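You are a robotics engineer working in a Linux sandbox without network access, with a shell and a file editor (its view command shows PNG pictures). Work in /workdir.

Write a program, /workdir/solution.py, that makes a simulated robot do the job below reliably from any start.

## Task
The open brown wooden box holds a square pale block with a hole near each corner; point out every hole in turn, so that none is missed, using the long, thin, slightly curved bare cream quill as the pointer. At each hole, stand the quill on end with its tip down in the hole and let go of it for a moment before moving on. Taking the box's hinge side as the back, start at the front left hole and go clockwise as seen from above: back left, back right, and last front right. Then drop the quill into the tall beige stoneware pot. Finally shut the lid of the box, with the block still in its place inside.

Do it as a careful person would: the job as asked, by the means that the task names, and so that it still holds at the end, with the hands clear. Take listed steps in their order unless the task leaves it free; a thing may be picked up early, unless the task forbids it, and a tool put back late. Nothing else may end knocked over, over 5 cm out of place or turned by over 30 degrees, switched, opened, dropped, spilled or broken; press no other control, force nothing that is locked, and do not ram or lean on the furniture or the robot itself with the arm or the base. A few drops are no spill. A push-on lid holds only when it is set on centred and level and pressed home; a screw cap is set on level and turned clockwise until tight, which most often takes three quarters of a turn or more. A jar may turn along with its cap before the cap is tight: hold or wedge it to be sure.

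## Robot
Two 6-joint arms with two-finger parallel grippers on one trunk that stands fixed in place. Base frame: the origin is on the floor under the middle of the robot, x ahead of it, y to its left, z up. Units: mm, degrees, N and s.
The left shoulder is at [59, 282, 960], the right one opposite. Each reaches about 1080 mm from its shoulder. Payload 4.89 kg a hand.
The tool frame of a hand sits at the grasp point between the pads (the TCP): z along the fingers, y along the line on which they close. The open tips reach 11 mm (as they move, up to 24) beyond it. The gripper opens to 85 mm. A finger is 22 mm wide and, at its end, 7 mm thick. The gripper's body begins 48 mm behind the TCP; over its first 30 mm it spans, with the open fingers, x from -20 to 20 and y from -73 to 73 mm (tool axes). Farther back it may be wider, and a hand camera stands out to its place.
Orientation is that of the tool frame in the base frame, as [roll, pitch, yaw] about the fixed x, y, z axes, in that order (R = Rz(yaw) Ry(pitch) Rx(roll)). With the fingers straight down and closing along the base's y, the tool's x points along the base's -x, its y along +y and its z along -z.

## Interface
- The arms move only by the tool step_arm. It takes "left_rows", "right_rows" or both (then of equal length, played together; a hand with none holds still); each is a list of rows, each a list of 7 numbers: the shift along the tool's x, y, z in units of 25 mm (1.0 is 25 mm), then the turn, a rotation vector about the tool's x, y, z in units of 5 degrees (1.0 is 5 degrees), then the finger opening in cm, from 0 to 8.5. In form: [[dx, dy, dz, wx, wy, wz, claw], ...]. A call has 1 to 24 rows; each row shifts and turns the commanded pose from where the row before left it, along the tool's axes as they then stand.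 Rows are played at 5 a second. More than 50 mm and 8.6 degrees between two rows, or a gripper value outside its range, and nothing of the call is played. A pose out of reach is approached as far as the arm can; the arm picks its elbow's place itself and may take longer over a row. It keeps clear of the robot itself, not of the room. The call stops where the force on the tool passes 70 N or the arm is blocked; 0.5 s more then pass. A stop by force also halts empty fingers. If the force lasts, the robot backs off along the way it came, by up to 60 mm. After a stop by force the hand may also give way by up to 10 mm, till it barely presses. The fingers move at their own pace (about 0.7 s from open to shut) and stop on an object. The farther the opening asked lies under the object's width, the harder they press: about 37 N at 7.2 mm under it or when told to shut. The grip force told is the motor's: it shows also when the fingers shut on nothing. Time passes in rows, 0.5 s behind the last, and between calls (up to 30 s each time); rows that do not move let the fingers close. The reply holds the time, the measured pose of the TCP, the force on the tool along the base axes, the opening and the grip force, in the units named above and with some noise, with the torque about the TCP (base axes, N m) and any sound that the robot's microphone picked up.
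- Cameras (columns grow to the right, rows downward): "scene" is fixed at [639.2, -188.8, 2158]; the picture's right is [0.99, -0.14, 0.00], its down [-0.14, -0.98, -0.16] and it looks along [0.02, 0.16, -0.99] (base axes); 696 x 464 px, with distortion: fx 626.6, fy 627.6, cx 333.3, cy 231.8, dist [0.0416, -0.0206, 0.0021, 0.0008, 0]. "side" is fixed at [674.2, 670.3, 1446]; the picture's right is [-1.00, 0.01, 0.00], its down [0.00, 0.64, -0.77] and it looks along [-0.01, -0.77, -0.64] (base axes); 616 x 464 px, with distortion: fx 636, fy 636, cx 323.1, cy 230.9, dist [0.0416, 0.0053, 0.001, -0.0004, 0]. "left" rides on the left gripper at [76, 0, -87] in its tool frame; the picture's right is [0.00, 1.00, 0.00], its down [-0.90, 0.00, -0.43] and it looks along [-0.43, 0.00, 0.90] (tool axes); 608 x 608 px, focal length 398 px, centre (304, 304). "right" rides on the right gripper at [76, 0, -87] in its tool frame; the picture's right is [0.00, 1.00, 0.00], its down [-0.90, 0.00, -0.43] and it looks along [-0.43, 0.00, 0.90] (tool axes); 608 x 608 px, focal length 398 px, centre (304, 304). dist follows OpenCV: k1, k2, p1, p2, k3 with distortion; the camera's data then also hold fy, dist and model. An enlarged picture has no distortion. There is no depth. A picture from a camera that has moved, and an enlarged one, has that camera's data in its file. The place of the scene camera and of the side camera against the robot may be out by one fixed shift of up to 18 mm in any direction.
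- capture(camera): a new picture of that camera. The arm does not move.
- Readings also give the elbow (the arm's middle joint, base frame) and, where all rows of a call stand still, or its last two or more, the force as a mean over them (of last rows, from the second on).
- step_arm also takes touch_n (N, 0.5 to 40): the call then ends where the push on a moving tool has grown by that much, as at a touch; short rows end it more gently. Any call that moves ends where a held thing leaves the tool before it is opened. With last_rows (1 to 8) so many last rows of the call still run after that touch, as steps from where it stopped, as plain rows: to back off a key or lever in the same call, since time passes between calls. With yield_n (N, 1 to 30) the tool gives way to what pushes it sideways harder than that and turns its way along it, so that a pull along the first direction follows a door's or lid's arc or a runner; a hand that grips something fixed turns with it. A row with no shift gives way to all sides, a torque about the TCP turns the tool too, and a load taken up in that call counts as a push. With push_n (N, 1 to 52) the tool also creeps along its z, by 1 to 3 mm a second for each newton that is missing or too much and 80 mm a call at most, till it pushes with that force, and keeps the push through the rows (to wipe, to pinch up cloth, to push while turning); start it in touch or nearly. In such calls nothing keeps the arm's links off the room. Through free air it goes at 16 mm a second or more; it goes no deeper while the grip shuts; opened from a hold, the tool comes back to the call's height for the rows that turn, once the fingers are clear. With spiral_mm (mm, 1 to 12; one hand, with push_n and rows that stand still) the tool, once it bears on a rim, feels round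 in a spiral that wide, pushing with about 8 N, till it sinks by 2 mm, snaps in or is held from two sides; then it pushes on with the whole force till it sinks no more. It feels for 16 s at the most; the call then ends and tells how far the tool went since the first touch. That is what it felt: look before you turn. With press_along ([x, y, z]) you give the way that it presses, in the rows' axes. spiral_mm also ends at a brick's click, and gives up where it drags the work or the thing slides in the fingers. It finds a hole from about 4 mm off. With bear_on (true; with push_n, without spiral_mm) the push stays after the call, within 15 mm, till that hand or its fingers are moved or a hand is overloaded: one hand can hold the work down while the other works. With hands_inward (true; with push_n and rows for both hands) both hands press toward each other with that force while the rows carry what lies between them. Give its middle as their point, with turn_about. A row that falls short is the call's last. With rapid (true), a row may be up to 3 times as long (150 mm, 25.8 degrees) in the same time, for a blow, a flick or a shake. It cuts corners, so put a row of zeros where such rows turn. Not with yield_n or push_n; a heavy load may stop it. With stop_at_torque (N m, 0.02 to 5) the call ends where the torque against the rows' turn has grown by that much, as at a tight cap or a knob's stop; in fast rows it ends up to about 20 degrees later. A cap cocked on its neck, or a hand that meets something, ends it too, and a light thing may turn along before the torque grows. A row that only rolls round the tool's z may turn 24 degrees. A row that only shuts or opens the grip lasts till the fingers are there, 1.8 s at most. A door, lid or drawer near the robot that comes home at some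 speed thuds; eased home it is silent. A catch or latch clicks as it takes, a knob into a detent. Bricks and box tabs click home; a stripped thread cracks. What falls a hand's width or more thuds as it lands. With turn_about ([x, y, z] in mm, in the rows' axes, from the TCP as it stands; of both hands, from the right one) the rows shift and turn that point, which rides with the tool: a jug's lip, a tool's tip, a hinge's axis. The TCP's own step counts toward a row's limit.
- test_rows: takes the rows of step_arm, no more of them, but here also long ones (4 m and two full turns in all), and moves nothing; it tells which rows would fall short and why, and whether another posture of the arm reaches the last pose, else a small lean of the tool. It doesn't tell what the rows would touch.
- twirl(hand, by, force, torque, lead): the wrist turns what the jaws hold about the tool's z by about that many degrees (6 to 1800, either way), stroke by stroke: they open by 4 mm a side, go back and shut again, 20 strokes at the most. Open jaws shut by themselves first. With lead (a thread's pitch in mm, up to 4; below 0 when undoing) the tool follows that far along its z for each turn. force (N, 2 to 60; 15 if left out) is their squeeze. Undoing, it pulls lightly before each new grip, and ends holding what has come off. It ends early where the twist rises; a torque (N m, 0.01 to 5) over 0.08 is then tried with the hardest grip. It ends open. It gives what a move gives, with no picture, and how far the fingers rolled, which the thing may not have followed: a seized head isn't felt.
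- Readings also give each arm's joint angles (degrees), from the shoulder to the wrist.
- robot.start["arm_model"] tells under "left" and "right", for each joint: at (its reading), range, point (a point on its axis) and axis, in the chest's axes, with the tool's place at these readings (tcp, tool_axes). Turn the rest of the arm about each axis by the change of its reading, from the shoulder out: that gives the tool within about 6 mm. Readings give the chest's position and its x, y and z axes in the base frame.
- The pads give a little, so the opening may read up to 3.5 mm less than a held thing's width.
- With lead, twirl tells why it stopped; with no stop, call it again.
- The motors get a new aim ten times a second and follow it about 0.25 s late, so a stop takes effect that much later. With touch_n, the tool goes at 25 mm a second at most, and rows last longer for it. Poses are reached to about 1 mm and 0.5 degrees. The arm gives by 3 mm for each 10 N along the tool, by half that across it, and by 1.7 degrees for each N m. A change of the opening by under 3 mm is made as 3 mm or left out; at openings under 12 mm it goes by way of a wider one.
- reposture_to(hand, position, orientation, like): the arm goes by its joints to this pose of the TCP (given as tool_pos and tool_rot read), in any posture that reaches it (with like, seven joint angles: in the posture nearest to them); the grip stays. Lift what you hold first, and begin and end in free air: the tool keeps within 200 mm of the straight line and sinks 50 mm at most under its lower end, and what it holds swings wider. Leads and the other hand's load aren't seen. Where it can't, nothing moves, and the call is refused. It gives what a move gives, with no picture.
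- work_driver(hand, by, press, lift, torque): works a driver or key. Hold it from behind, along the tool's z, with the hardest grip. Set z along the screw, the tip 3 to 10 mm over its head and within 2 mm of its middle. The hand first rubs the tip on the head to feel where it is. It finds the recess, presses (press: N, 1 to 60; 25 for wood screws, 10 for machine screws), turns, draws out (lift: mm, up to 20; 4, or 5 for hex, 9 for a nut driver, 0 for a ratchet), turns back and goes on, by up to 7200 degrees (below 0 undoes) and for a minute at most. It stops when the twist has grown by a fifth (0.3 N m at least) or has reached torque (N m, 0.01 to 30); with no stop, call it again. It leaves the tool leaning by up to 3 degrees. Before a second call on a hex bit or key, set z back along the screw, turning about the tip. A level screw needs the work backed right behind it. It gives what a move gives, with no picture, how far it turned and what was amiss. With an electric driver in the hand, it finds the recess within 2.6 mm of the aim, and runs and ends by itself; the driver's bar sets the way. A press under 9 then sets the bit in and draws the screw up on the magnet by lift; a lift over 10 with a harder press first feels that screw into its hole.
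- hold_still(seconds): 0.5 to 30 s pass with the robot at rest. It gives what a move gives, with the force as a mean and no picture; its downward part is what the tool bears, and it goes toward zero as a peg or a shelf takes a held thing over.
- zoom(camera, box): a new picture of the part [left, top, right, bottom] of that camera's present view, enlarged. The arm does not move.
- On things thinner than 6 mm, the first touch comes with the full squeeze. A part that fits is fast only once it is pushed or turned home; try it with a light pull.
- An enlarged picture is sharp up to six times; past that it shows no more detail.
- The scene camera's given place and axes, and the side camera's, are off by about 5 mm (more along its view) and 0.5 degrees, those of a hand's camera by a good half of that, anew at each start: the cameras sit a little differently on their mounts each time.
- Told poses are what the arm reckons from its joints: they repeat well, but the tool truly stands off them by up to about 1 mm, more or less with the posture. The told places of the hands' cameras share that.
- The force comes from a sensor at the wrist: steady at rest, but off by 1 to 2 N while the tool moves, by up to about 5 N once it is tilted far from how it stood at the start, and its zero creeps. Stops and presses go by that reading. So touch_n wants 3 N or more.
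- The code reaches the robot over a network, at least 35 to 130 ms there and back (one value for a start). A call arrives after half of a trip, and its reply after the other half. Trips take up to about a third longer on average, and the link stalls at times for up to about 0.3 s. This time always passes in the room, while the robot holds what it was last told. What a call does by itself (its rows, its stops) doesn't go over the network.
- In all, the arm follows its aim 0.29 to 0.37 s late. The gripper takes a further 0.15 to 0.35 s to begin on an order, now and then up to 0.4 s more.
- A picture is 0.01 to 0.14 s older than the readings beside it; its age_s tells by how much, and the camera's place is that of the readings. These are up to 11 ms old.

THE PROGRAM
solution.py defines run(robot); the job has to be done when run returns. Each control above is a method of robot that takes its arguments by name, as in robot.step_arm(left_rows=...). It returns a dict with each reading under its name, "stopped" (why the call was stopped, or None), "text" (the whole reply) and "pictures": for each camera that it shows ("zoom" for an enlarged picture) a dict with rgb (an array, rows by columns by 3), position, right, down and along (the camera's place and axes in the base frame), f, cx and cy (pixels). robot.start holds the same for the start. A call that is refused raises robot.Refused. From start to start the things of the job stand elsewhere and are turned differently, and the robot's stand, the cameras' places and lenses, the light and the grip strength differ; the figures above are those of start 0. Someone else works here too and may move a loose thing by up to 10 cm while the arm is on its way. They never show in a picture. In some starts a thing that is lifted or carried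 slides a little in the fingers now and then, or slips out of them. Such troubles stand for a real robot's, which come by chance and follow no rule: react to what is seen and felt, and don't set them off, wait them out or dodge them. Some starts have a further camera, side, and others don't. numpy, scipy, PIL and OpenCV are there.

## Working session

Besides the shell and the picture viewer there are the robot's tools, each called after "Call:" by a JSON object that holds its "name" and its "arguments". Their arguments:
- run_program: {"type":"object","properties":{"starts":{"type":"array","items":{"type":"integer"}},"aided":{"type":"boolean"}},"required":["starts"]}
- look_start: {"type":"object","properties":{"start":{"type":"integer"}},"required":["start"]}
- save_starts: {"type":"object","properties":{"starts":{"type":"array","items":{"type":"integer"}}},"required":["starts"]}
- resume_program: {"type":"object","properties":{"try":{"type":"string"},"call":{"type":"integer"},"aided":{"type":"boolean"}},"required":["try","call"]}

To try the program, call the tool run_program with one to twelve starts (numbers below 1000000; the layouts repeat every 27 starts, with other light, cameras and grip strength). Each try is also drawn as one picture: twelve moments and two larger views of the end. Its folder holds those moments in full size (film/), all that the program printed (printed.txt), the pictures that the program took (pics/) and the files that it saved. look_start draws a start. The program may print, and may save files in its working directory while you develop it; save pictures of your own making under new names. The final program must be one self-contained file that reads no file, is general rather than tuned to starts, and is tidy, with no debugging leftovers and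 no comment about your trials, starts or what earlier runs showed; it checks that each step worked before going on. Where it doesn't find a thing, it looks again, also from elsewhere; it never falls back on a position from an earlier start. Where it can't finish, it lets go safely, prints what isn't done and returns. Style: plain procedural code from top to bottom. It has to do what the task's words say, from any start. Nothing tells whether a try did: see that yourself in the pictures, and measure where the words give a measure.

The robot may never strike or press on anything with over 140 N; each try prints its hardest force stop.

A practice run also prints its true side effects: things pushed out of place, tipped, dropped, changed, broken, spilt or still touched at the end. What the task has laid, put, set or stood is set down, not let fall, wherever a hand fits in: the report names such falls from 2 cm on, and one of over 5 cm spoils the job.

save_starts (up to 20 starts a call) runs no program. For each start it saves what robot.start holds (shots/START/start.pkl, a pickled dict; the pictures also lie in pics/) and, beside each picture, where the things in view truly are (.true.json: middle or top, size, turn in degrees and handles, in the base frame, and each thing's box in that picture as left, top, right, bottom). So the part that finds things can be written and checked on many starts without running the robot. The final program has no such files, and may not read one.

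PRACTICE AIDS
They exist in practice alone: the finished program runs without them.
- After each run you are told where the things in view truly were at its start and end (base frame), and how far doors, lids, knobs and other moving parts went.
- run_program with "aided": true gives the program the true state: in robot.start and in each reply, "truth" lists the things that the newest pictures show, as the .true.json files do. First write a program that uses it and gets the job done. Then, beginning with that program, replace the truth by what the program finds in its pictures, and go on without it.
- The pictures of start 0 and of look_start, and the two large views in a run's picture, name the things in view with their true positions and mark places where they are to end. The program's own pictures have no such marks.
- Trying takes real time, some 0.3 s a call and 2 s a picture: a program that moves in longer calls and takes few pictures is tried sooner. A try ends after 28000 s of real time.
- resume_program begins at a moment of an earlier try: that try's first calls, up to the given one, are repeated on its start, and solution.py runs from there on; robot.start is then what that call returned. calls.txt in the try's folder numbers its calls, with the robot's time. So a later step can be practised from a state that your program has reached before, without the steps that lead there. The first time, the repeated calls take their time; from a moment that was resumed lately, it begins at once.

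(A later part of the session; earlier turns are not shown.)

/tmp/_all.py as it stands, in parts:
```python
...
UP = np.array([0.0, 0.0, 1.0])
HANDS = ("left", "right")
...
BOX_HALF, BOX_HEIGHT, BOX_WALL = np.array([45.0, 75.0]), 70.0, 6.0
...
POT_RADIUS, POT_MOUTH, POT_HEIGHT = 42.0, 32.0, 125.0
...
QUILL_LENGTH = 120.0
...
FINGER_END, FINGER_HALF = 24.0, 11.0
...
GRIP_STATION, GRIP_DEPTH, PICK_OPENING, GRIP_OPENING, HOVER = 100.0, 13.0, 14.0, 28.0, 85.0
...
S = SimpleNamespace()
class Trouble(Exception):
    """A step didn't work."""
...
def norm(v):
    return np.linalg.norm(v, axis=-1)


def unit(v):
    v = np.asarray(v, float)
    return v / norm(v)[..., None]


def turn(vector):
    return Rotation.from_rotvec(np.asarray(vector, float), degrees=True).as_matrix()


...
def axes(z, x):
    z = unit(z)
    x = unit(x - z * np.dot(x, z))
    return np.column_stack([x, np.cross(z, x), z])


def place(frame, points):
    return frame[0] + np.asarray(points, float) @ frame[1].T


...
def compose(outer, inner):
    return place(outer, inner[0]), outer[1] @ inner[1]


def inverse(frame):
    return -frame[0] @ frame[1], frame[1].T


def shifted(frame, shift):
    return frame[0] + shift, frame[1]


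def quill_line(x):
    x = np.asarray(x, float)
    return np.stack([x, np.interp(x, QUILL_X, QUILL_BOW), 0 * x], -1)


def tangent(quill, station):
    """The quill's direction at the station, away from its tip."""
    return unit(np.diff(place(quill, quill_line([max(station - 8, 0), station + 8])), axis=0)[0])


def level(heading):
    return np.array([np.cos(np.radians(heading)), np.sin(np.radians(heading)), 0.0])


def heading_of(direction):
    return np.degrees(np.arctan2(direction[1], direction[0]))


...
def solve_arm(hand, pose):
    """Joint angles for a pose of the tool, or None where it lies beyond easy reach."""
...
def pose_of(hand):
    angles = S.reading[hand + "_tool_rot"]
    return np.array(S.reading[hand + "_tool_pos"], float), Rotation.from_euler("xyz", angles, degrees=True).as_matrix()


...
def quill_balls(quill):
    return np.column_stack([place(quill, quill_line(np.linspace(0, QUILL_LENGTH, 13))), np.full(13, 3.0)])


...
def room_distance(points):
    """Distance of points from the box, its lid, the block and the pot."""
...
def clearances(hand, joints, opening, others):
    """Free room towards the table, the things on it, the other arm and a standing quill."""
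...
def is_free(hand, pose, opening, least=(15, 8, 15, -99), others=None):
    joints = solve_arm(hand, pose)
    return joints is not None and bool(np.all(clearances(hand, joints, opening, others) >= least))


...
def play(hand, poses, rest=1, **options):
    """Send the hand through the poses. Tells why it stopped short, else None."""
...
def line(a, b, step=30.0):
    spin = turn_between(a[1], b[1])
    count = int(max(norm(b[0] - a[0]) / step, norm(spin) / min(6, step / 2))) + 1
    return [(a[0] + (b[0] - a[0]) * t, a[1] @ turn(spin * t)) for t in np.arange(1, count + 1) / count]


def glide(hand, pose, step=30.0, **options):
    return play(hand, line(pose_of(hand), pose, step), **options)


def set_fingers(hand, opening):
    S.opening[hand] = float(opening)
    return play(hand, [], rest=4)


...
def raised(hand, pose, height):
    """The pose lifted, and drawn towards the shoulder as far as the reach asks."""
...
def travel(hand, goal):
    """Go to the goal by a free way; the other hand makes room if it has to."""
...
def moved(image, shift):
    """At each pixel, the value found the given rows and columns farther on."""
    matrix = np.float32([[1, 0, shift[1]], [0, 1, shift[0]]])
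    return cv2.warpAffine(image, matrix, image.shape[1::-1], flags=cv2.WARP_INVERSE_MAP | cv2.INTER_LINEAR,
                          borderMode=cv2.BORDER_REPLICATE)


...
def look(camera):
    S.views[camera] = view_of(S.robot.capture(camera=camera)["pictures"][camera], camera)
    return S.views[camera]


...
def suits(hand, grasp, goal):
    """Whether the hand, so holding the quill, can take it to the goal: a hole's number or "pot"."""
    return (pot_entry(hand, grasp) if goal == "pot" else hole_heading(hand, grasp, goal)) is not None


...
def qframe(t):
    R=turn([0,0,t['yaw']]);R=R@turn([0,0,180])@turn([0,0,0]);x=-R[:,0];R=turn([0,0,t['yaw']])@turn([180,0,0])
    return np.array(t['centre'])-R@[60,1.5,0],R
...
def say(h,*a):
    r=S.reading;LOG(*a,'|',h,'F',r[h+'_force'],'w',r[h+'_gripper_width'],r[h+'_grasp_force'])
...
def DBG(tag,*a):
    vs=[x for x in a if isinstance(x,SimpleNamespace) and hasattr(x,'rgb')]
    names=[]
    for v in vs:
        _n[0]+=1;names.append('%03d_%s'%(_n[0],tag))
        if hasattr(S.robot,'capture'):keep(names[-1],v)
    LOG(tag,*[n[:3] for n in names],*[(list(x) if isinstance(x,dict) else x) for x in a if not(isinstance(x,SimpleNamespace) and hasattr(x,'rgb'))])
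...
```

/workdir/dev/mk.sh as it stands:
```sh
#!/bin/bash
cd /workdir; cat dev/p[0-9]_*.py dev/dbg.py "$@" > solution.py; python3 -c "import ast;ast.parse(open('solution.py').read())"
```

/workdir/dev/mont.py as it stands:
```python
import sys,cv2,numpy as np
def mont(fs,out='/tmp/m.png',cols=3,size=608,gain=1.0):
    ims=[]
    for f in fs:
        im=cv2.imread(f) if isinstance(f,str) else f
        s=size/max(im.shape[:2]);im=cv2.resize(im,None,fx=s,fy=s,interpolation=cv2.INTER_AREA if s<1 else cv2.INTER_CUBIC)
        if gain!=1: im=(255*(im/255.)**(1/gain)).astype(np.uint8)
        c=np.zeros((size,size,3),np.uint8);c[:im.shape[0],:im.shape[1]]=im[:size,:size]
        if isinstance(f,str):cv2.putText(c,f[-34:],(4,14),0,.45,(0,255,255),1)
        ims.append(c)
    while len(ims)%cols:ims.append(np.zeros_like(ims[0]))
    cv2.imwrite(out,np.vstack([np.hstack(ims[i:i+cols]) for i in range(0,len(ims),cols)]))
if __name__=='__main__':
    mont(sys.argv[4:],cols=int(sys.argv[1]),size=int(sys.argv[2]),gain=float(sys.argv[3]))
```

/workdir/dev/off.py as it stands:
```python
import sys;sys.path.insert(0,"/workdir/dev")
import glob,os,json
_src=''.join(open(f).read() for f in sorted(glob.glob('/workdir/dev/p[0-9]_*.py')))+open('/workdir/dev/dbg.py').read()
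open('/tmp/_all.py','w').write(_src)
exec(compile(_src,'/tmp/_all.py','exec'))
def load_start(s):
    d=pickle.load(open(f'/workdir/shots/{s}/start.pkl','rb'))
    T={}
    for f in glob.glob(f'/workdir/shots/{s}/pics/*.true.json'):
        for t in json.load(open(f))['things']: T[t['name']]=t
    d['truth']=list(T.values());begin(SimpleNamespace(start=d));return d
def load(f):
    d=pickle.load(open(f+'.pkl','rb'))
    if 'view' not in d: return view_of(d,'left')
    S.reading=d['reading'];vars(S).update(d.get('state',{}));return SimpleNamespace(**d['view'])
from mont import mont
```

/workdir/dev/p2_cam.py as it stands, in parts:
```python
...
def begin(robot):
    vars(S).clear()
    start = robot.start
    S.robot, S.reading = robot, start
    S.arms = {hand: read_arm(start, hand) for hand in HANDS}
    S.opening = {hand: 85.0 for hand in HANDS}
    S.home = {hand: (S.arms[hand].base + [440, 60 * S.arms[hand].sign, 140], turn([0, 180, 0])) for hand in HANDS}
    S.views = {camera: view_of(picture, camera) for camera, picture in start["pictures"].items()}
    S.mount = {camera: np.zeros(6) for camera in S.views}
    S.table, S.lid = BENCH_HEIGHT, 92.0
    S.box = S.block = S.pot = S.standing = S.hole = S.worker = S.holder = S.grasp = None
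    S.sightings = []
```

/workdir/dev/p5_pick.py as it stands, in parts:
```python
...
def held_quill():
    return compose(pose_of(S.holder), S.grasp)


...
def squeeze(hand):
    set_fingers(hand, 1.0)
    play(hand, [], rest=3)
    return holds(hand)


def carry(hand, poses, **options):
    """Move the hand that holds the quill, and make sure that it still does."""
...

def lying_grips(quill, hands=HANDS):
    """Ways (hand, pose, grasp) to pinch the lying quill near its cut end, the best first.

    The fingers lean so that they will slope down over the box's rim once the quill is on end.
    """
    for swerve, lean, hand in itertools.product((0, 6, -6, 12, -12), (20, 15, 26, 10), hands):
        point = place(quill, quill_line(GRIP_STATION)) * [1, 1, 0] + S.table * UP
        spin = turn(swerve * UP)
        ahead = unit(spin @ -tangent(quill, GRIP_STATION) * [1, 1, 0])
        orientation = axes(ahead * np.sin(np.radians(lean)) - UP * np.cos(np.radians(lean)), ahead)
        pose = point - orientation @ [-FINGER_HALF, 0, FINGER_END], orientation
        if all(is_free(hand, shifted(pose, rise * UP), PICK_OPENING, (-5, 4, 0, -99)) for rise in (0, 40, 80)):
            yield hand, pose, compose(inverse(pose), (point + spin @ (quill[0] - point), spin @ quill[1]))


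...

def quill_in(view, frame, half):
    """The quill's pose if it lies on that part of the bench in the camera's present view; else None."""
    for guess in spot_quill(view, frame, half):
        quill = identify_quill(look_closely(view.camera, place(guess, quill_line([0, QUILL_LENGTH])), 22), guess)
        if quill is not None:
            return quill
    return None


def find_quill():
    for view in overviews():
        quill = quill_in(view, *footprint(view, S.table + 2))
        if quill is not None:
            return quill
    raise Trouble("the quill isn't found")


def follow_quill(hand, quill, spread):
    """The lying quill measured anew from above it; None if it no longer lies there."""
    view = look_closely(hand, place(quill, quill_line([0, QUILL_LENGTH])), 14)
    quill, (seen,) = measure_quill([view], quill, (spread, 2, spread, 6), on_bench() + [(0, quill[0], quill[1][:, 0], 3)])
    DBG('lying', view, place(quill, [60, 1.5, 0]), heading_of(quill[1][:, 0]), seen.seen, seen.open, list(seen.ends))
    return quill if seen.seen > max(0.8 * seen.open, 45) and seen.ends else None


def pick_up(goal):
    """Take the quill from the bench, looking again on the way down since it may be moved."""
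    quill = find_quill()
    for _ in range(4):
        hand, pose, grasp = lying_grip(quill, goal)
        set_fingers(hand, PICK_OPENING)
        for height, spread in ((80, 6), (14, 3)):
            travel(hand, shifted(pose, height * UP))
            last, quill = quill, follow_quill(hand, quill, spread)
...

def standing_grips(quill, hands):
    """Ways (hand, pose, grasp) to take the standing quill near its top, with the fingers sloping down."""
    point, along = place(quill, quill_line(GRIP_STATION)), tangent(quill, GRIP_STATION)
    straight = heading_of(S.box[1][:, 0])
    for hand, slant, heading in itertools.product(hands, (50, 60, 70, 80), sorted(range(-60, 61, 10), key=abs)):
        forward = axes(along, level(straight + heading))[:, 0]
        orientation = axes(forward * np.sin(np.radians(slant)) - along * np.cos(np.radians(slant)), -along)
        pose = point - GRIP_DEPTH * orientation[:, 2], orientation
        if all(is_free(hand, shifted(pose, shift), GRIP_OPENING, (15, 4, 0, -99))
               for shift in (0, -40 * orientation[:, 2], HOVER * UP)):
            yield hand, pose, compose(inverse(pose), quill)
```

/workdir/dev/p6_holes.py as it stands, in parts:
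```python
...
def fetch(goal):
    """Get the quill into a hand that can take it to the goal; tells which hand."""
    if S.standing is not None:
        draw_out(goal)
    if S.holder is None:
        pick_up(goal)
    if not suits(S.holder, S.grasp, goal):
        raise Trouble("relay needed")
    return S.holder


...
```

```bash
cd /workdir; cat > /tmp/feas2.py <<'E'
exec(open('/workdir/dev/off.py').read())
for s in (4,8,9,15,22):
    d=load_start(s);T={t['name']:t for t in d['truth']}
    piv=T['chair box lid']['pivot'];c=np.array([piv[0]-47,piv[1],760.])
    S.box=(c,np.eye(3));S.block=(c+23.2*UP,np.eye(3));S.pot=np.array([*T['stoneware feather pot']['centre'][:2],885.])
    quill=qframe(T['curved long quill'])
    for hand in HANDS:
      o=[]
      for lean in (20,15,10,0,-15):
        point = place(quill, quill_line(GRIP_STATION)) * [1, 1, 0] + S.table * UP
        ahead = unit(-tangent(quill, GRIP_STATION) * [1, 1, 0])
        R = axes(ahead * np.sin(np.radians(lean)) - UP * np.cos(np.radians(lean)), ahead)
        pose = point - R @ [-FINGER_HALF, 0, FINGER_END], R
        q=[solve_arm(hand,shifted(pose,r*UP)) for r in (0,80)]
        o.append((lean,'-' if q[0] is None else (int(q[0][2]),int(q[0][5]),int(clearances(hand,q[0],14,None)[1])),q[1] is not None,suits(hand,compose(inverse(pose),quill),0)))
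      print(s,hand,o)
print(S.arms['left'].limits)
E
python3 /tmp/feas2.py
```

```text
4 left [(20, '-', False, True), (15, '-', False, True), (10, '-', False, False), (0, '-', False, False), (-15, (26, 64, 39), True, False)]
4 right [(20, '-', False, True), (15, '-', False, True), (10, '-', False, False), (0, (33, -23, 67), True, False), (-15, (57, -24, 39), True, False)]
8 left [(20, '-', False, True), (15, '-', False, True), (10, '-', False, False), (0, '-', False, False), (-15, '-', False, False)]
8 right [(20, '-', False, True), (15, '-', False, True), (10, (18, -67, 86), False, False), (0, (33, -70, 62), True, False), (-15, (46, -74, 34), True, False)]
9 left [(20, (58, -121, -21), True, True), (15, (56, -121, -21), True, True), (10, (53, -122, -19), True, False), (0, (47, -124, -10), True, False), (-15, (33, -129, 11), True, False)]
9 right [(20, (101, 167, -21), True, True), (15, (97, 168, -21), True, True), (10, (93, 168, -19), True, False), (0, (83, 168, -10), True, False), (-15, (66, 170, 11), True, False)]
15 left [(20, (66, 36, -6), True, True), (15, (70, 38, -3), True, True), (10, (74, 40, -1), True, False), (0, (81, 43, 6), True, False), (-15, (89, 46, 20), True, False)]
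15 right [(20, '-', False, True), (15, '-', False, True), (10, '-', False, False), (0, (34, 0, 6), True, False), (-15, (58, 0, 20), True, False)]
22 left [(20, (66, -169, -21), True, True), (15, (61, -169, -21), True, True), (10, (55, -169, -19), True, False), (0, (40, -170, -16), True, False), (-15, '-', False, False)]
22 right [(20, (83, -145, -21), True, True), (15, (80, -146, -21), True, True), (10, (76, -146, -19), True, False), (0, (68, -148, -16), True, False), (-15, (52, -151, -6), True, False)]
[[-170.  170.]
 [ -95.  112.]
 [   2.  164.]
 [ -66.  273.]
 [-170.  170.]
 [-175.  175.]]
```

```bash
cd /workdir/dev; python3 - <<'E'
s=open('p5_pick.py').read()
a=s.index("def lying_grips");b=s.index("def quill_in")
s=s[:a]+'''def lying_pose(quill, station, lean, swerve):
    """The tool's pose that pinches the lying quill at the station, and the quill's pose in the fingers then.

    The fingers lean towards the tip; with a swerve near 180 the hand is turned round.
    """
    point = place(quill, quill_line(station)) * [1, 1, 0] + S.table * UP
    ahead = unit(turn(swerve * UP) @ -tangent(quill, station) * [1, 1, 0])
    orientation = axes(ahead * np.sin(np.radians(lean)) - UP * np.cos(np.radians(lean)), ahead)
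    pose = point - orientation @ [-FINGER_HALF * np.sign(lean), 0, FINGER_END], orientation
    spin = turn(((swerve + 90) % 180 - 90) * UP)
    return pose, compose(inverse(pose), (point + spin @ (quill[0] - point), spin @ quill[1]))


def gets_down_to(hand, pose):
    return all(is_free(hand, shifted(pose, rise * UP), PICK_OPENING, (-5, 4, 0, -99)) for rise in (0, 80, 40))


def working_grip(quill, goal, swerves=(0, 6, -6, 12, -12)):
    """A hand and a grip near the cut end, leaning so that the fingers will slope down over the box's rim; or None."""
    hands = sorted(HANDS, key=lambda hand: norm(S.arms[hand].base - (S.pot if goal == "pot" else S.block[0])))
    for swerve, lean, hand in itertools.product(swerves, (20, 15, 26), hands):
        pose, grasp = lying_pose(quill, GRIP_STATION, lean, swerve)
        if gets_down_to(hand, pose) and suits(hand, grasp, goal):
            return hand, (GRIP_STATION, lean, swerve)
    return None


def any_grip(quill):
    """A hand and a grip that will do to carry the quill to a handier place."""
    for off, lean, station, about, hand in itertools.product((0, 10, -10), (0, 12, -12, 25, -25), (60, 80, 40, 100, 20), (0, 180), HANDS):
        if gets_down_to(hand, lying_pose(quill, station, lean, about + off)[0]):
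            return hand, (station, lean, about + off)
    raise Trouble("no hand can get at the quill")


'''+s[b:]
a=s.index("def pick_up");b=s.index("def standing_grips")
s=s[:a]+'''def approach_quill(goal):
    """Bring a hand just above the lying quill, looking again on the way down since it may be moved."""
    quill = find_quill()
    for _ in range(4):
        hand, grip = working_grip(quill, goal) or any_grip(quill)
        DBG('grip', hand, grip)
        set_fingers(hand, PICK_OPENING)
        for height, spread in ((80, 6), (14, 3)):
            pose = lying_pose(quill, *grip)[0]
            travel(hand, shifted(pose, height * UP))
            last, quill = quill, follow_quill(hand, quill, spread)
            if quill is None:
                break
        else:
            return hand, *lying_pose(quill, *grip)
        travel(hand, raised(hand, pose, 170))
        quill = quill_in(look(hand), (place(last, [60, 0, 0]), np.eye(3)), [190, 190]) or find_quill()
    raise Trouble("the quill doesn't stay where it is seen")


def touch_down(hand, pose):
    """Lower the finger tips till they rest on the bench."""
    glide(hand, shifted(pose, 5 * UP), step=10, rest=2)
    glide(hand, shifted(pose, -4 * UP), step=1, rest=0, touch_n=3)


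def pick_up(goal):
    hand, pose, grasp = approach_quill(goal)
    touch_down(hand, pose)
    play(hand, [shifted(pose_of(hand), -1.2 * UP)], rest=0)
    if not squeeze(hand):
        set_fingers(hand, PICK_OPENING)
        glide(hand, shifted(pose, 60 * UP), step=15)
        raise Trouble("the fingers missed the quill")
    say(hand, 'picked', pose_of(hand)[0] - pose[0])
    S.holder, S.grasp, S.lying = hand, grasp, compose(pose, grasp)
    carry(hand, line(pose_of(hand), shifted(pose, 15 * UP), 5) + line(shifted(pose, 15 * UP), shifted(pose, 70 * UP), 20))


def handy_place(hand, goal):
    """The tool's pose that lays the held quill on free bench between the things, where a working grip takes it."""
    middle, was = place(S.lying, [60, 0, 0]), place(S.lying, quill_line([0, QUILL_LENGTH]))[:, 0]
    near = min(*was, S.box[0][0] - BOX_HALF[0], S.pot[0] - POT_RADIUS)
    far = max(*was, S.box[0][0] + BOX_HALF[0])
    flat = axes(S.grasp[1][:, 0], np.array([0.0, 1, 0]))
    flat = S.grasp[1].T @ flat[:, [2, 0, 1]] @ np.diag([1, 1, 1])
    choices = itertools.product(range(-180, 181, 30), range(-240, 241, 30), range(-180, 180, 20))
    for x, y, spin in sorted(choices, key=lambda c: np.hypot(c[0], c[1]) + 0.5 * abs(c[2])):
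        orientation = turn(spin * UP) @ S.lying[1]
        quill = middle + [x, y, 0] - orientation @ [60, 0, 0], orientation
        points = quill_balls(quill)[:, :3]
        if near < points[:, 0].min() and points[:, 0].max() < far and room_distance(points).min() > 30:
            pose = compose(quill, inverse(S.grasp))
            if gets_down_to(hand, pose) and all(working_grip(shifted(quill, (off, 0, 0)), goal, (0,)) for off in (10, -10)):
                return pose
    raise Trouble("there is no free place to lay the quill")


def lay_down(goal):
    hand = S.holder
    pose = handy_place(hand, goal)
    travel(hand, shifted(pose, 50 * UP))
    touch_down(hand, pose)
    say(hand, 'laid', pose_of(hand)[0] - pose[0], place(held_quill(), [60, 0, 0]))
    S.holder = None
    set_fingers(hand, PICK_OPENING)
    glide(hand, shifted(pose, 60 * UP), step=15)


'''+s[b:]
s=s.replace('''    flat = axes(S.grasp[1][:, 0], np.array([0.0, 1, 0]))
    flat = S.grasp[1].T @ flat[:, [2, 0, 1]] @ np.diag([1, 1, 1])
''','')
open('p5_pick.py','w').write(s)
s=open('p6_holes.py').read()
s=s.replace('''    if S.holder is None:
        pick_up(goal)
    if not suits(S.holder, S.grasp, goal):
        raise Trouble("relay needed")
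    return S.holder
''','''    for _ in range(3):
        if S.holder is None:
            pick_up(goal)
        if suits(S.holder, S.grasp, goal):
            return S.holder
        lay_down(goal)
    raise Trouble("no grip on the quill will do")
''')
open('p6_holes.py','w').write(s)
E
cat > /tmp/feas.py <<'E'
exec(open('/workdir/dev/off.py').read())
import time
rng=np.random.default_rng(0)
for s in list(range(27))*3:
    d=load_start(s);T={t['name']:t for t in d['truth']}
    piv=T['chair box lid']['pivot'];c=np.array([piv[0]-47,piv[1],760.])
    S.box=(c,np.eye(3));S.block=(c+23.2*UP,np.eye(3));S.pot=np.array([*T['stoneware feather pot']['centre'][:2],885.])
    Q=qframe(T['curved long quill']);t0=time.time()
    if rng.random()<.7:
      for _ in range(50):
        Q2=shifted(Q,level(rng.uniform(0,360))*rng.uniform(50,100));P=quill_balls(Q2)[:,:3]
        if room_distance(P).min()>8 and P[:,0].min()>c[0]-145:Q=Q2;break
    g=working_grip(Q,0)
    if g: continue
    try:
        h,g=any_grip(Q);p,S.grasp=lying_pose(Q,*g);S.holder=h;S.lying=Q;t1=time.time()
        p2=handy_place(h,0);Q2=compose(p2,S.grasp)
        print(s,place(Q,[60,0,0]),h,g,'->',place(Q2,[60,0,0]),round(heading_of(Q2[1][:,0])),round(t1-t0,1),round(time.time()-t1,1))
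    except Trouble as e: print(s,e,place(Q,[60,0,0]),room_distance(quill_balls(Q)[:,:3]).min())
E
python3 /tmp/feas.py
```

```text
1 [845.51   3.06 762.  ] left (40, 0, 0) -> [845.51  63.06 762.  ] -81 0.0 0.1
2 [815.8  -20.66 762.  ] left (60, 0, 0) -> [815.8  -20.66 762.  ] -136 0.0 0.1
4 [838.1 -53.8 762. ] right (60, 0, 0) -> [838.1 -53.8 762. ] 77 0.0 0.0
15 [711.27 140.31 762.  ] left (60, 0, 0) -> [711.27 140.31 762.  ] 109 0.0 0.1
16 [786.02  38.7  762.  ] left (60, 0, 0) -> [786.02   8.7  762.  ] 104 0.0 0.1
4 [838.1 -53.8 762. ] right (60, 0, 0) -> [838.1 -53.8 762. ] 77 0.0 0.1
9 [ 744.54 -122.4   762.  ] left (60, 0, 0) -> [ 744.54 -122.4   762.  ] 141 0.0 0.1
15 [749.84 226.04 762.  ] left (40, 0, 0) -> [719.84 256.04 762.  ] -111 0.0 0.2
24 [778.54  62.06 762.  ] left (60, 0, 0) -> [778.54  32.06 762.  ] 114 0.0 0.1
25 [ 756.58 -172.59  762.  ] left (20, 12, 0) -> [ 756.58 -172.59  762.  ] -133 0.0 0.0
4 [838.1 -53.8 762. ] right (60, 0, 0) -> [838.1 -53.8 762. ] 77 0.0 0.0
5 [729.24 131.21 762.  ] left (40, 0, 0) -> [729.24 101.21 762.  ] -34 0.0 0.1
8 [ 915.12 -213.24  762.  ] right (60, 0, 180) -> [ 885.12 -183.24  762.  ] 119 0.0 0.1
9 [ 744.54 -122.4   762.  ] left (60, 0, 0) -> [ 744.54 -122.4   762.  ] 141 0.0 0.1
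15 [745.23 227.05 762.  ] left (40, 0, 0) -> [715.23 257.05 762.  ] -111 0.0 0.1
16 [691.85  68.01 762.  ] left (60, 0, 0) -> [691.85  38.01 762.  ] 84 0.0 0.0
```

```bash
cd /workdir; sed -i 's/S.worker = S.holder = S.grasp = None/S.worker = S.holder = S.grasp = S.lying = None/' dev/p2_cam.py; dev/mk.sh
```

```text
(no output)
```

Call:
{"name": "run_program", "arguments": {"starts": [0,4], "aided": true}}

```text
start 0: the program ran to its end; ended at 259 s after 183 calls; force stops 0; side effects: none; picture: runs/015_start0/film.png
truly, at the start (base frame, mm): curved long quill middle [716.0, 117.0, 762.0], turned -86.0 degrees; first jig hole top [811.0, 169.0, 771.0], turned -90.0 degrees; third jig hole top [849.0, 169.0, 771.0], turned -90.0 degrees; fourth jig hole top [849.0, 131.0, 771.0], turned -90.0 degrees; second jig hole top [811.0, 131.0, 771.0], turned -90.0 degrees; stoneware feather pot middle [830.0, -304.0, 822.0], turned -6.0 degrees; chair box lid middle [882.0, 150.0, 882.0], turned to 92.1 degrees (shut 0.0, open 105.0)
truly, at the end (base frame, mm): curved long quill middle [805.0, 167.0, 820.0], turned -180.0 degrees; first jig hole top [810.0, 168.0, 771.0], turned -89.0 degrees; third jig hole top [848.0, 169.0, 771.0], turned -89.0 degrees; fourth jig hole top [848.0, 131.0, 771.0], turned -89.0 degrees; second jig hole top [810.0, 130.0, 771.0], turned -89.0 degrees; stoneware feather pot middle [830.0, -304.0, 822.0], turned -6.0 degrees; chair box lid middle [883.0, 150.0, 882.0], turned to 92.6 degrees (shut 0.0, open 105.0)
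truly, parts that move: chair box lid turns from 0 (shut) to 105 (open) degrees: 92.1 at the start, 92.1 to 92.6 on the way, 92.6 at the end
Trouble: the quill isn't seen in the fingers
Trouble: the quill has left the fingers
Trouble: no hand can get at the quill
Trouble: no hand can get at the quill
Trouble: no hand can get at the quill
Not done (no hand can get at the quill): pointing out the back right hole, pointing out the front right hole, dropping the quill into the pot, shutting the lid.

start 4: the program ran to its end; ended at 262 s after 172 calls; force stops 0; side effects: quill upright curved is still touched; picture: runs/015_start4/film.png
truly, at the start (base frame, mm): curved long quill middle [839.0, -55.0, 762.0], turned 37.0 degrees; first jig hole top [811.0, 219.0, 771.0], turned -90.0 degrees; third jig hole top [849.0, 219.0, 771.0], turned -90.0 degrees; fourth jig hole top [849.0, 181.0, 771.0], turned -90.0 degrees; second jig hole top [811.0, 181.0, 771.0], turned -90.0 degrees; stoneware feather pot middle [695.0, -189.0, 822.0], turned -68.0 degrees; chair box lid middle [882.0, 200.0, 882.0], turned to 92.1 degrees (shut 0.0, open 105.0)
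truly, at the end (base frame, mm): curved long quill middle [470.0, 365.0, 1062.0], turned -3.0 degrees; first jig hole top [810.0, 219.0, 771.0], turned -90.0 degrees; third jig hole top [848.0, 219.0, 771.0], turned -90.0 degrees; fourth jig hole top [848.0, 181.0, 771.0], turned -90.0 degrees; second jig hole top [810.0, 181.0, 771.0], turned -90.0 degrees; stoneware feather pot middle [695.0, -189.0, 822.0], turned -68.0 degrees; chair box lid middle [882.0, 200.0, 882.0], turned to 92.4 degrees (shut 0.0, open 105.0)
truly, parts that move: chair box lid turns from 0 (shut) to 105 (open) degrees: 92.1 at the start, 92.1 to 92.4 on the way, 92.4 at the end
Trouble: the quill isn't seen in the fingers
Trouble: the quill isn't seen in the fingers
Trouble: the quill isn't seen in the fingers
Trouble: the quill isn't seen in the fingers
Not done (the quill isn't seen in the fingers): pointing out the back left hole, pointing out the back right hole, pointing out the front right hole, dropping the quill into the pot, shutting the lid.
```

```bash
cd /workdir; grep -v -E '^[0-9]+ (cal|over|watch|box) ' runs/015_start0/log.txt | cut -c1-190 | head -48; echo; grep -v -E '^[0-9]+ (cal|over|watch|box) ' runs/015_start4/log.txt | cut -c1-190 | head -40
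```

```text
76 block [829.91 149.79 783.35] -0.01 [ 1.1  -0.08  0.03 -0.   -0.11 -0.05] [ 4.98 -0.58  2.9   0.26  0.35 -0.16]
76 done finding the box 75.8
96 pot 022 [[ 830.6  -304.09  885.15]] [ 830.06 -304.04  885.15]
96 done finding the pot 96.1
104 ident 024 [714.9  116.86 762.05] -88.34 65.0 65.0 [0.] 0.13
104 ident 025 [943.46 -86.26 762.05] 74.57 88.0 88.0 [] 0.52
104 ident 026 [715.24 156.05 762.04] 87.22 72.5 102.5 [] 0.15
104 ident 027 [887.   190.   762.05] 88.0 0.0 4.0 [] False
111 ident 029 [715.86 114.93 762.04] -88.14 116.0 116.0 [0.8  0.45] 0.09
111 grip left (100.0, 26, 0)
117 lying 030 [715.4  116.63 762.04] -88.31 116.0 116.0 [120.0, 0.0]
119 lying 031 [715.05 116.41 762.03] -88.13 116.0 116.0 [120.0, 0.0]
127 picked [ 0.24 -0.09  0.16] | left F [-0.2, 0.2, 3.8] w 2.7 31.3
142 grasp 032 033 moved [1.63 0.41 1.03] pinch [-2.72 -0.96 27.68] [(83.5, 84.0, [0.0]), (71.0, 86.0, [])]
145 grasp 034 035 moved [0.13 0.83 0.27] pinch [-2.94 -0.75 26.49] [(50.5, 50.5, []), (76.5, 79.5, [])]
152 in 0 [ -0.76  -0.61 -14.08] | left F [-2.1, 1.5, 1.3] w 2.7 31.0
159 stand 036 037 [  1.12  -0.6  -11.73] [-0.21  0.1   0.97] [(58.0, 59.5, [120.0]), (68.5, 72.5, [])]
159 done pointing out the front left hole 159.0
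169 retaken | left F [-2.1, 1.5, 1.0] w 3.6 32.6
174 grasp 038 039 moved [-0.56  0.83  0.31] pinch [ 2.28 -0.58 14.79] [(77.0, 85.0, [0.0]), (3.0, 7.0, [])]
174 TROUBLE point_out the quill isn't seen in the fingers
174 trouble 040
174 trouble 041
174 trouble 042
174 TRUTH ([848.0, 171.0, 928.0], 104.0, 90)
177 grasp 043 044 moved [-0.56  0.85  0.94] pinch [ 3.08 -1.96 14.73] [(83.0, 84.5, [0.0]), (8.0, 8.0, [])]
180 grasp 045 046 moved [-2.12 -0.43 -3.07] pinch [-0.28 -0.6  12.81] [(82.0, 82.0, [0.0]), (77.0, 77.0, [])]
186 in 1 [-0.03 -0.07 -8.17] | left F [-2.2, 2.0, 1.3] w 3.6 32.6
189 grasp 047 048 moved [ 0.04 -0.01  0.22] pinch [ 3.03 -0.57 15.38] [(83.0, 83.0, []), (78.0, 78.5, [])]
194 in 1 [ 0.77 -1.07 -8.55] | left F [-2.8, 1.5, 1.1] w 3.6 32.8
202 stand 049 050 [  0.65  -0.45 -12.02] [-0.22  0.05  0.97] [(93.0, 93.0, [120.0]), (101.0, 104.0, [])]
202 done pointing out the back left hole 201.5
211 retaken | left F [-3.0, 1.6, 0.4] w 3.6 32.4
213 TROUBLE point_out the quill has left the fingers
213 trouble 051
213 trouble 052
213 trouble 053
213 TRUTH ([805.0, 167.0, 820.0], -180.0, 127)
227 ident 055 [944.5  -87.56 762.03] 74.76 90.5 90.5 [] 0.56
227 ident 056 [780.14 174.43 762.05] 172.14 34.5 66.5 [] 0.32
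227 ident 057 [888.   193.   762.05] 88.0 0.0 7.0 [] False
227 ident 058 [815.16 171.63 762.05] 176.56 31.0 38.0 [0.01] 0.83
233 ident 060 [1063.89 -114.18  762.05] -24.85 116.0 116.0 [0.02] 0.43
233 ident 061 [1036.76 -102.74  762.1 ] 150.9 116.0 116.0 [0.05] 0.38
233 TROUBLE point_out no hand can get at the quill
233 trouble 062
233 trouble 063
233 trouble 064

72 block [829.85 199.34 784.09] 0.44 [ 0.64  1.59 -2.57  0.48 -0.49 -0.56] [-3.75 -1.    3.89  0.07 -0.38 -0.35]
72 done finding the box 71.6
92 pot 022 [[ 695.02 -188.64  885.89]] [ 695.59 -189.64  885.89]
92 done finding the pot 92.2
101 ident 024 [947.99 -21.75 762.78] 73.93 111.5 116.0 [0.02] 0.6
101 ident 025 [941.33 -49.92 762.78] 77.89 93.5 102.5 [0.05] 0.37
101 ident 026 [1096.13  278.96  762.78] 113.64 81.5 115.5 [] 0.51
101 ident 027 [892.91 209.31 762.83] 90.17 29.5 31.0 [0.07 0.04] 0.7
107 ident 029 [838.61 -54.35 762.78] 35.16 116.0 116.0 [0.36 0.13] 0.11
107 grip right (60, 0, 0)
120 lying 030 [839.44 -54.69 762.77] 35.12 116.0 116.0 [120.0, 0.0]
122 lying 031 [839.38 -54.77 762.77] 35.14 116.0 116.0 [120.0, 0.0]
130 picked [-0.17 -0.31 -0.79] | right F [0.1, 1.0, 3.7] w 4.3 29.7
139 laid [-0.09  0.28 -0.69] [838.31 -53.21 762.07] | right F [-0.2, 0.3, 1.3] w 4.3 30.4
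148 ident 033 [945.32 -29.54 762.78] 74.79 88.0 88.0 [] 0.54
148 ident 034 [938.58 -60.9  762.78] 78.67 56.0 56.0 [] 0.34
148 ident 035 [893.36 221.09 762.81] 90.08 33.0 34.5 [] 0.87
148 ident 036 [1096.66  279.22  762.79] 114.72 90.5 115.5 [] 0.46
156 ident 038 [839.54 -52.92 762.78] 75.72 116.0 116.0 [0.72 0.25] 0.1
156 grip left (100.0, 20, 0)
167 lying 039 [839.21 -54.28 762.77] 75.95 116.0 116.0 [120.0, 0.0]
169 lying 040 [838.85 -53.85 762.77] 75.95 116.0 116.0 [120.0, 0.0]
177 picked [-0.01 -0.38 -0.6 ] | left F [0.0, -0.7, 3.1] w 2.9 27.5
194 grasp 041 042 moved [-0.36  0.87 -1.23] pinch [-3.69  1.15 25.09] [(79.5, 80.5, [0.0]), (43.5, 43.5, [])]
197 grasp 043 044 moved [-0.85  1.    0.92] pinch [-2.17  1.34 25.53] [(34.0, 42.5, []), (83.5, 87.0, [])]
201 in 0 [0.68 0.28 0.75] | left F [0.5, -0.4, 1.6] w 2.9 28.2
203 grasp 045 046 moved [-0.23 -0.56 -0.39] pinch [-2.45  1.32 25.14] [(36.5, 45.0, []), (78.0, 86.5, [])]
206 in 0 [ 0.33 -0.38  1.08] | left F [1.1, -0.3, 1.1] w 2.9 27.6
208 grasp 047 048 moved [-0.46  0.25  0.12] pinch [-2.86  1.33 25.16] [(35.5, 44.5, []), (81.5, 89.0, [])]
212 in 0 [-0.22 -0.89  1.65] | left F [0.7, -0.6, 1.2] w 2.9 28.5
213 grasp 049 050 moved [-0.21 -0.03 -0.61] pinch [-3.13  1.38 24.73] [(33.5, 43.0, []), (83.5, 89.5, [])]
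219 in 0 [-0.83 -0.49 -9.9 ] | left F [1.0, -0.6, 1.2] w 2.9 27.9
227 stand 051 052 [  1.13  -0.08 -12.08] [-0.23  0.06  0.97] [(55.0, 57.0, [120.0]), (63.5, 64.5, [])]
227 done pointing out the front left hole 226.7
236 retaken | left F [0.4, -0.8, -0.3] w 3.6 30.1
242 grasp 053 054 moved [-0.59  1.71 -0.42] pinch [ 1.94  1.3  14.3 ] [(83.0, 84.0, [0.0]), (9.0, 30.5, [])]
242 TROUBLE point_out the quill isn't seen in the fingers
242 trouble 055
242 trouble 056
242 trouble 057
```

```bash
cd /workdir; cat > /tmp/v.py <<'E'
exec(open('/workdir/dev/off.py').read())
fs=sys.argv[4:];ims=[]
for f in fs:
    r,n=f.split(':');g=glob.glob(f'/workdir/runs/{r}/{int(n):03d}_*.png')[0];ims.append(g)
mont(ims,cols=int(sys.argv[1]),size=int(sys.argv[2]),gain=float(sys.argv[3]))
E
python3 /tmp/v.py 4 400 1.5 015_start4:{43,44,46,50,53,54} 015_start0:{39,44,51,52,53} 015_start4:24; grep -n -i -B3 -A1 "left the tool" runs/015_start0/calls.txt | cut -c1-250 | head -20;  tail -50 runs/015_start0/calls.txt | head -5 | cut -c1-200
```

```text
134 221.5 s step_arm
135 226.8 s step_arm
136 226.8 s capture
137 227.0 s capture
138 228.7 s zoom
```

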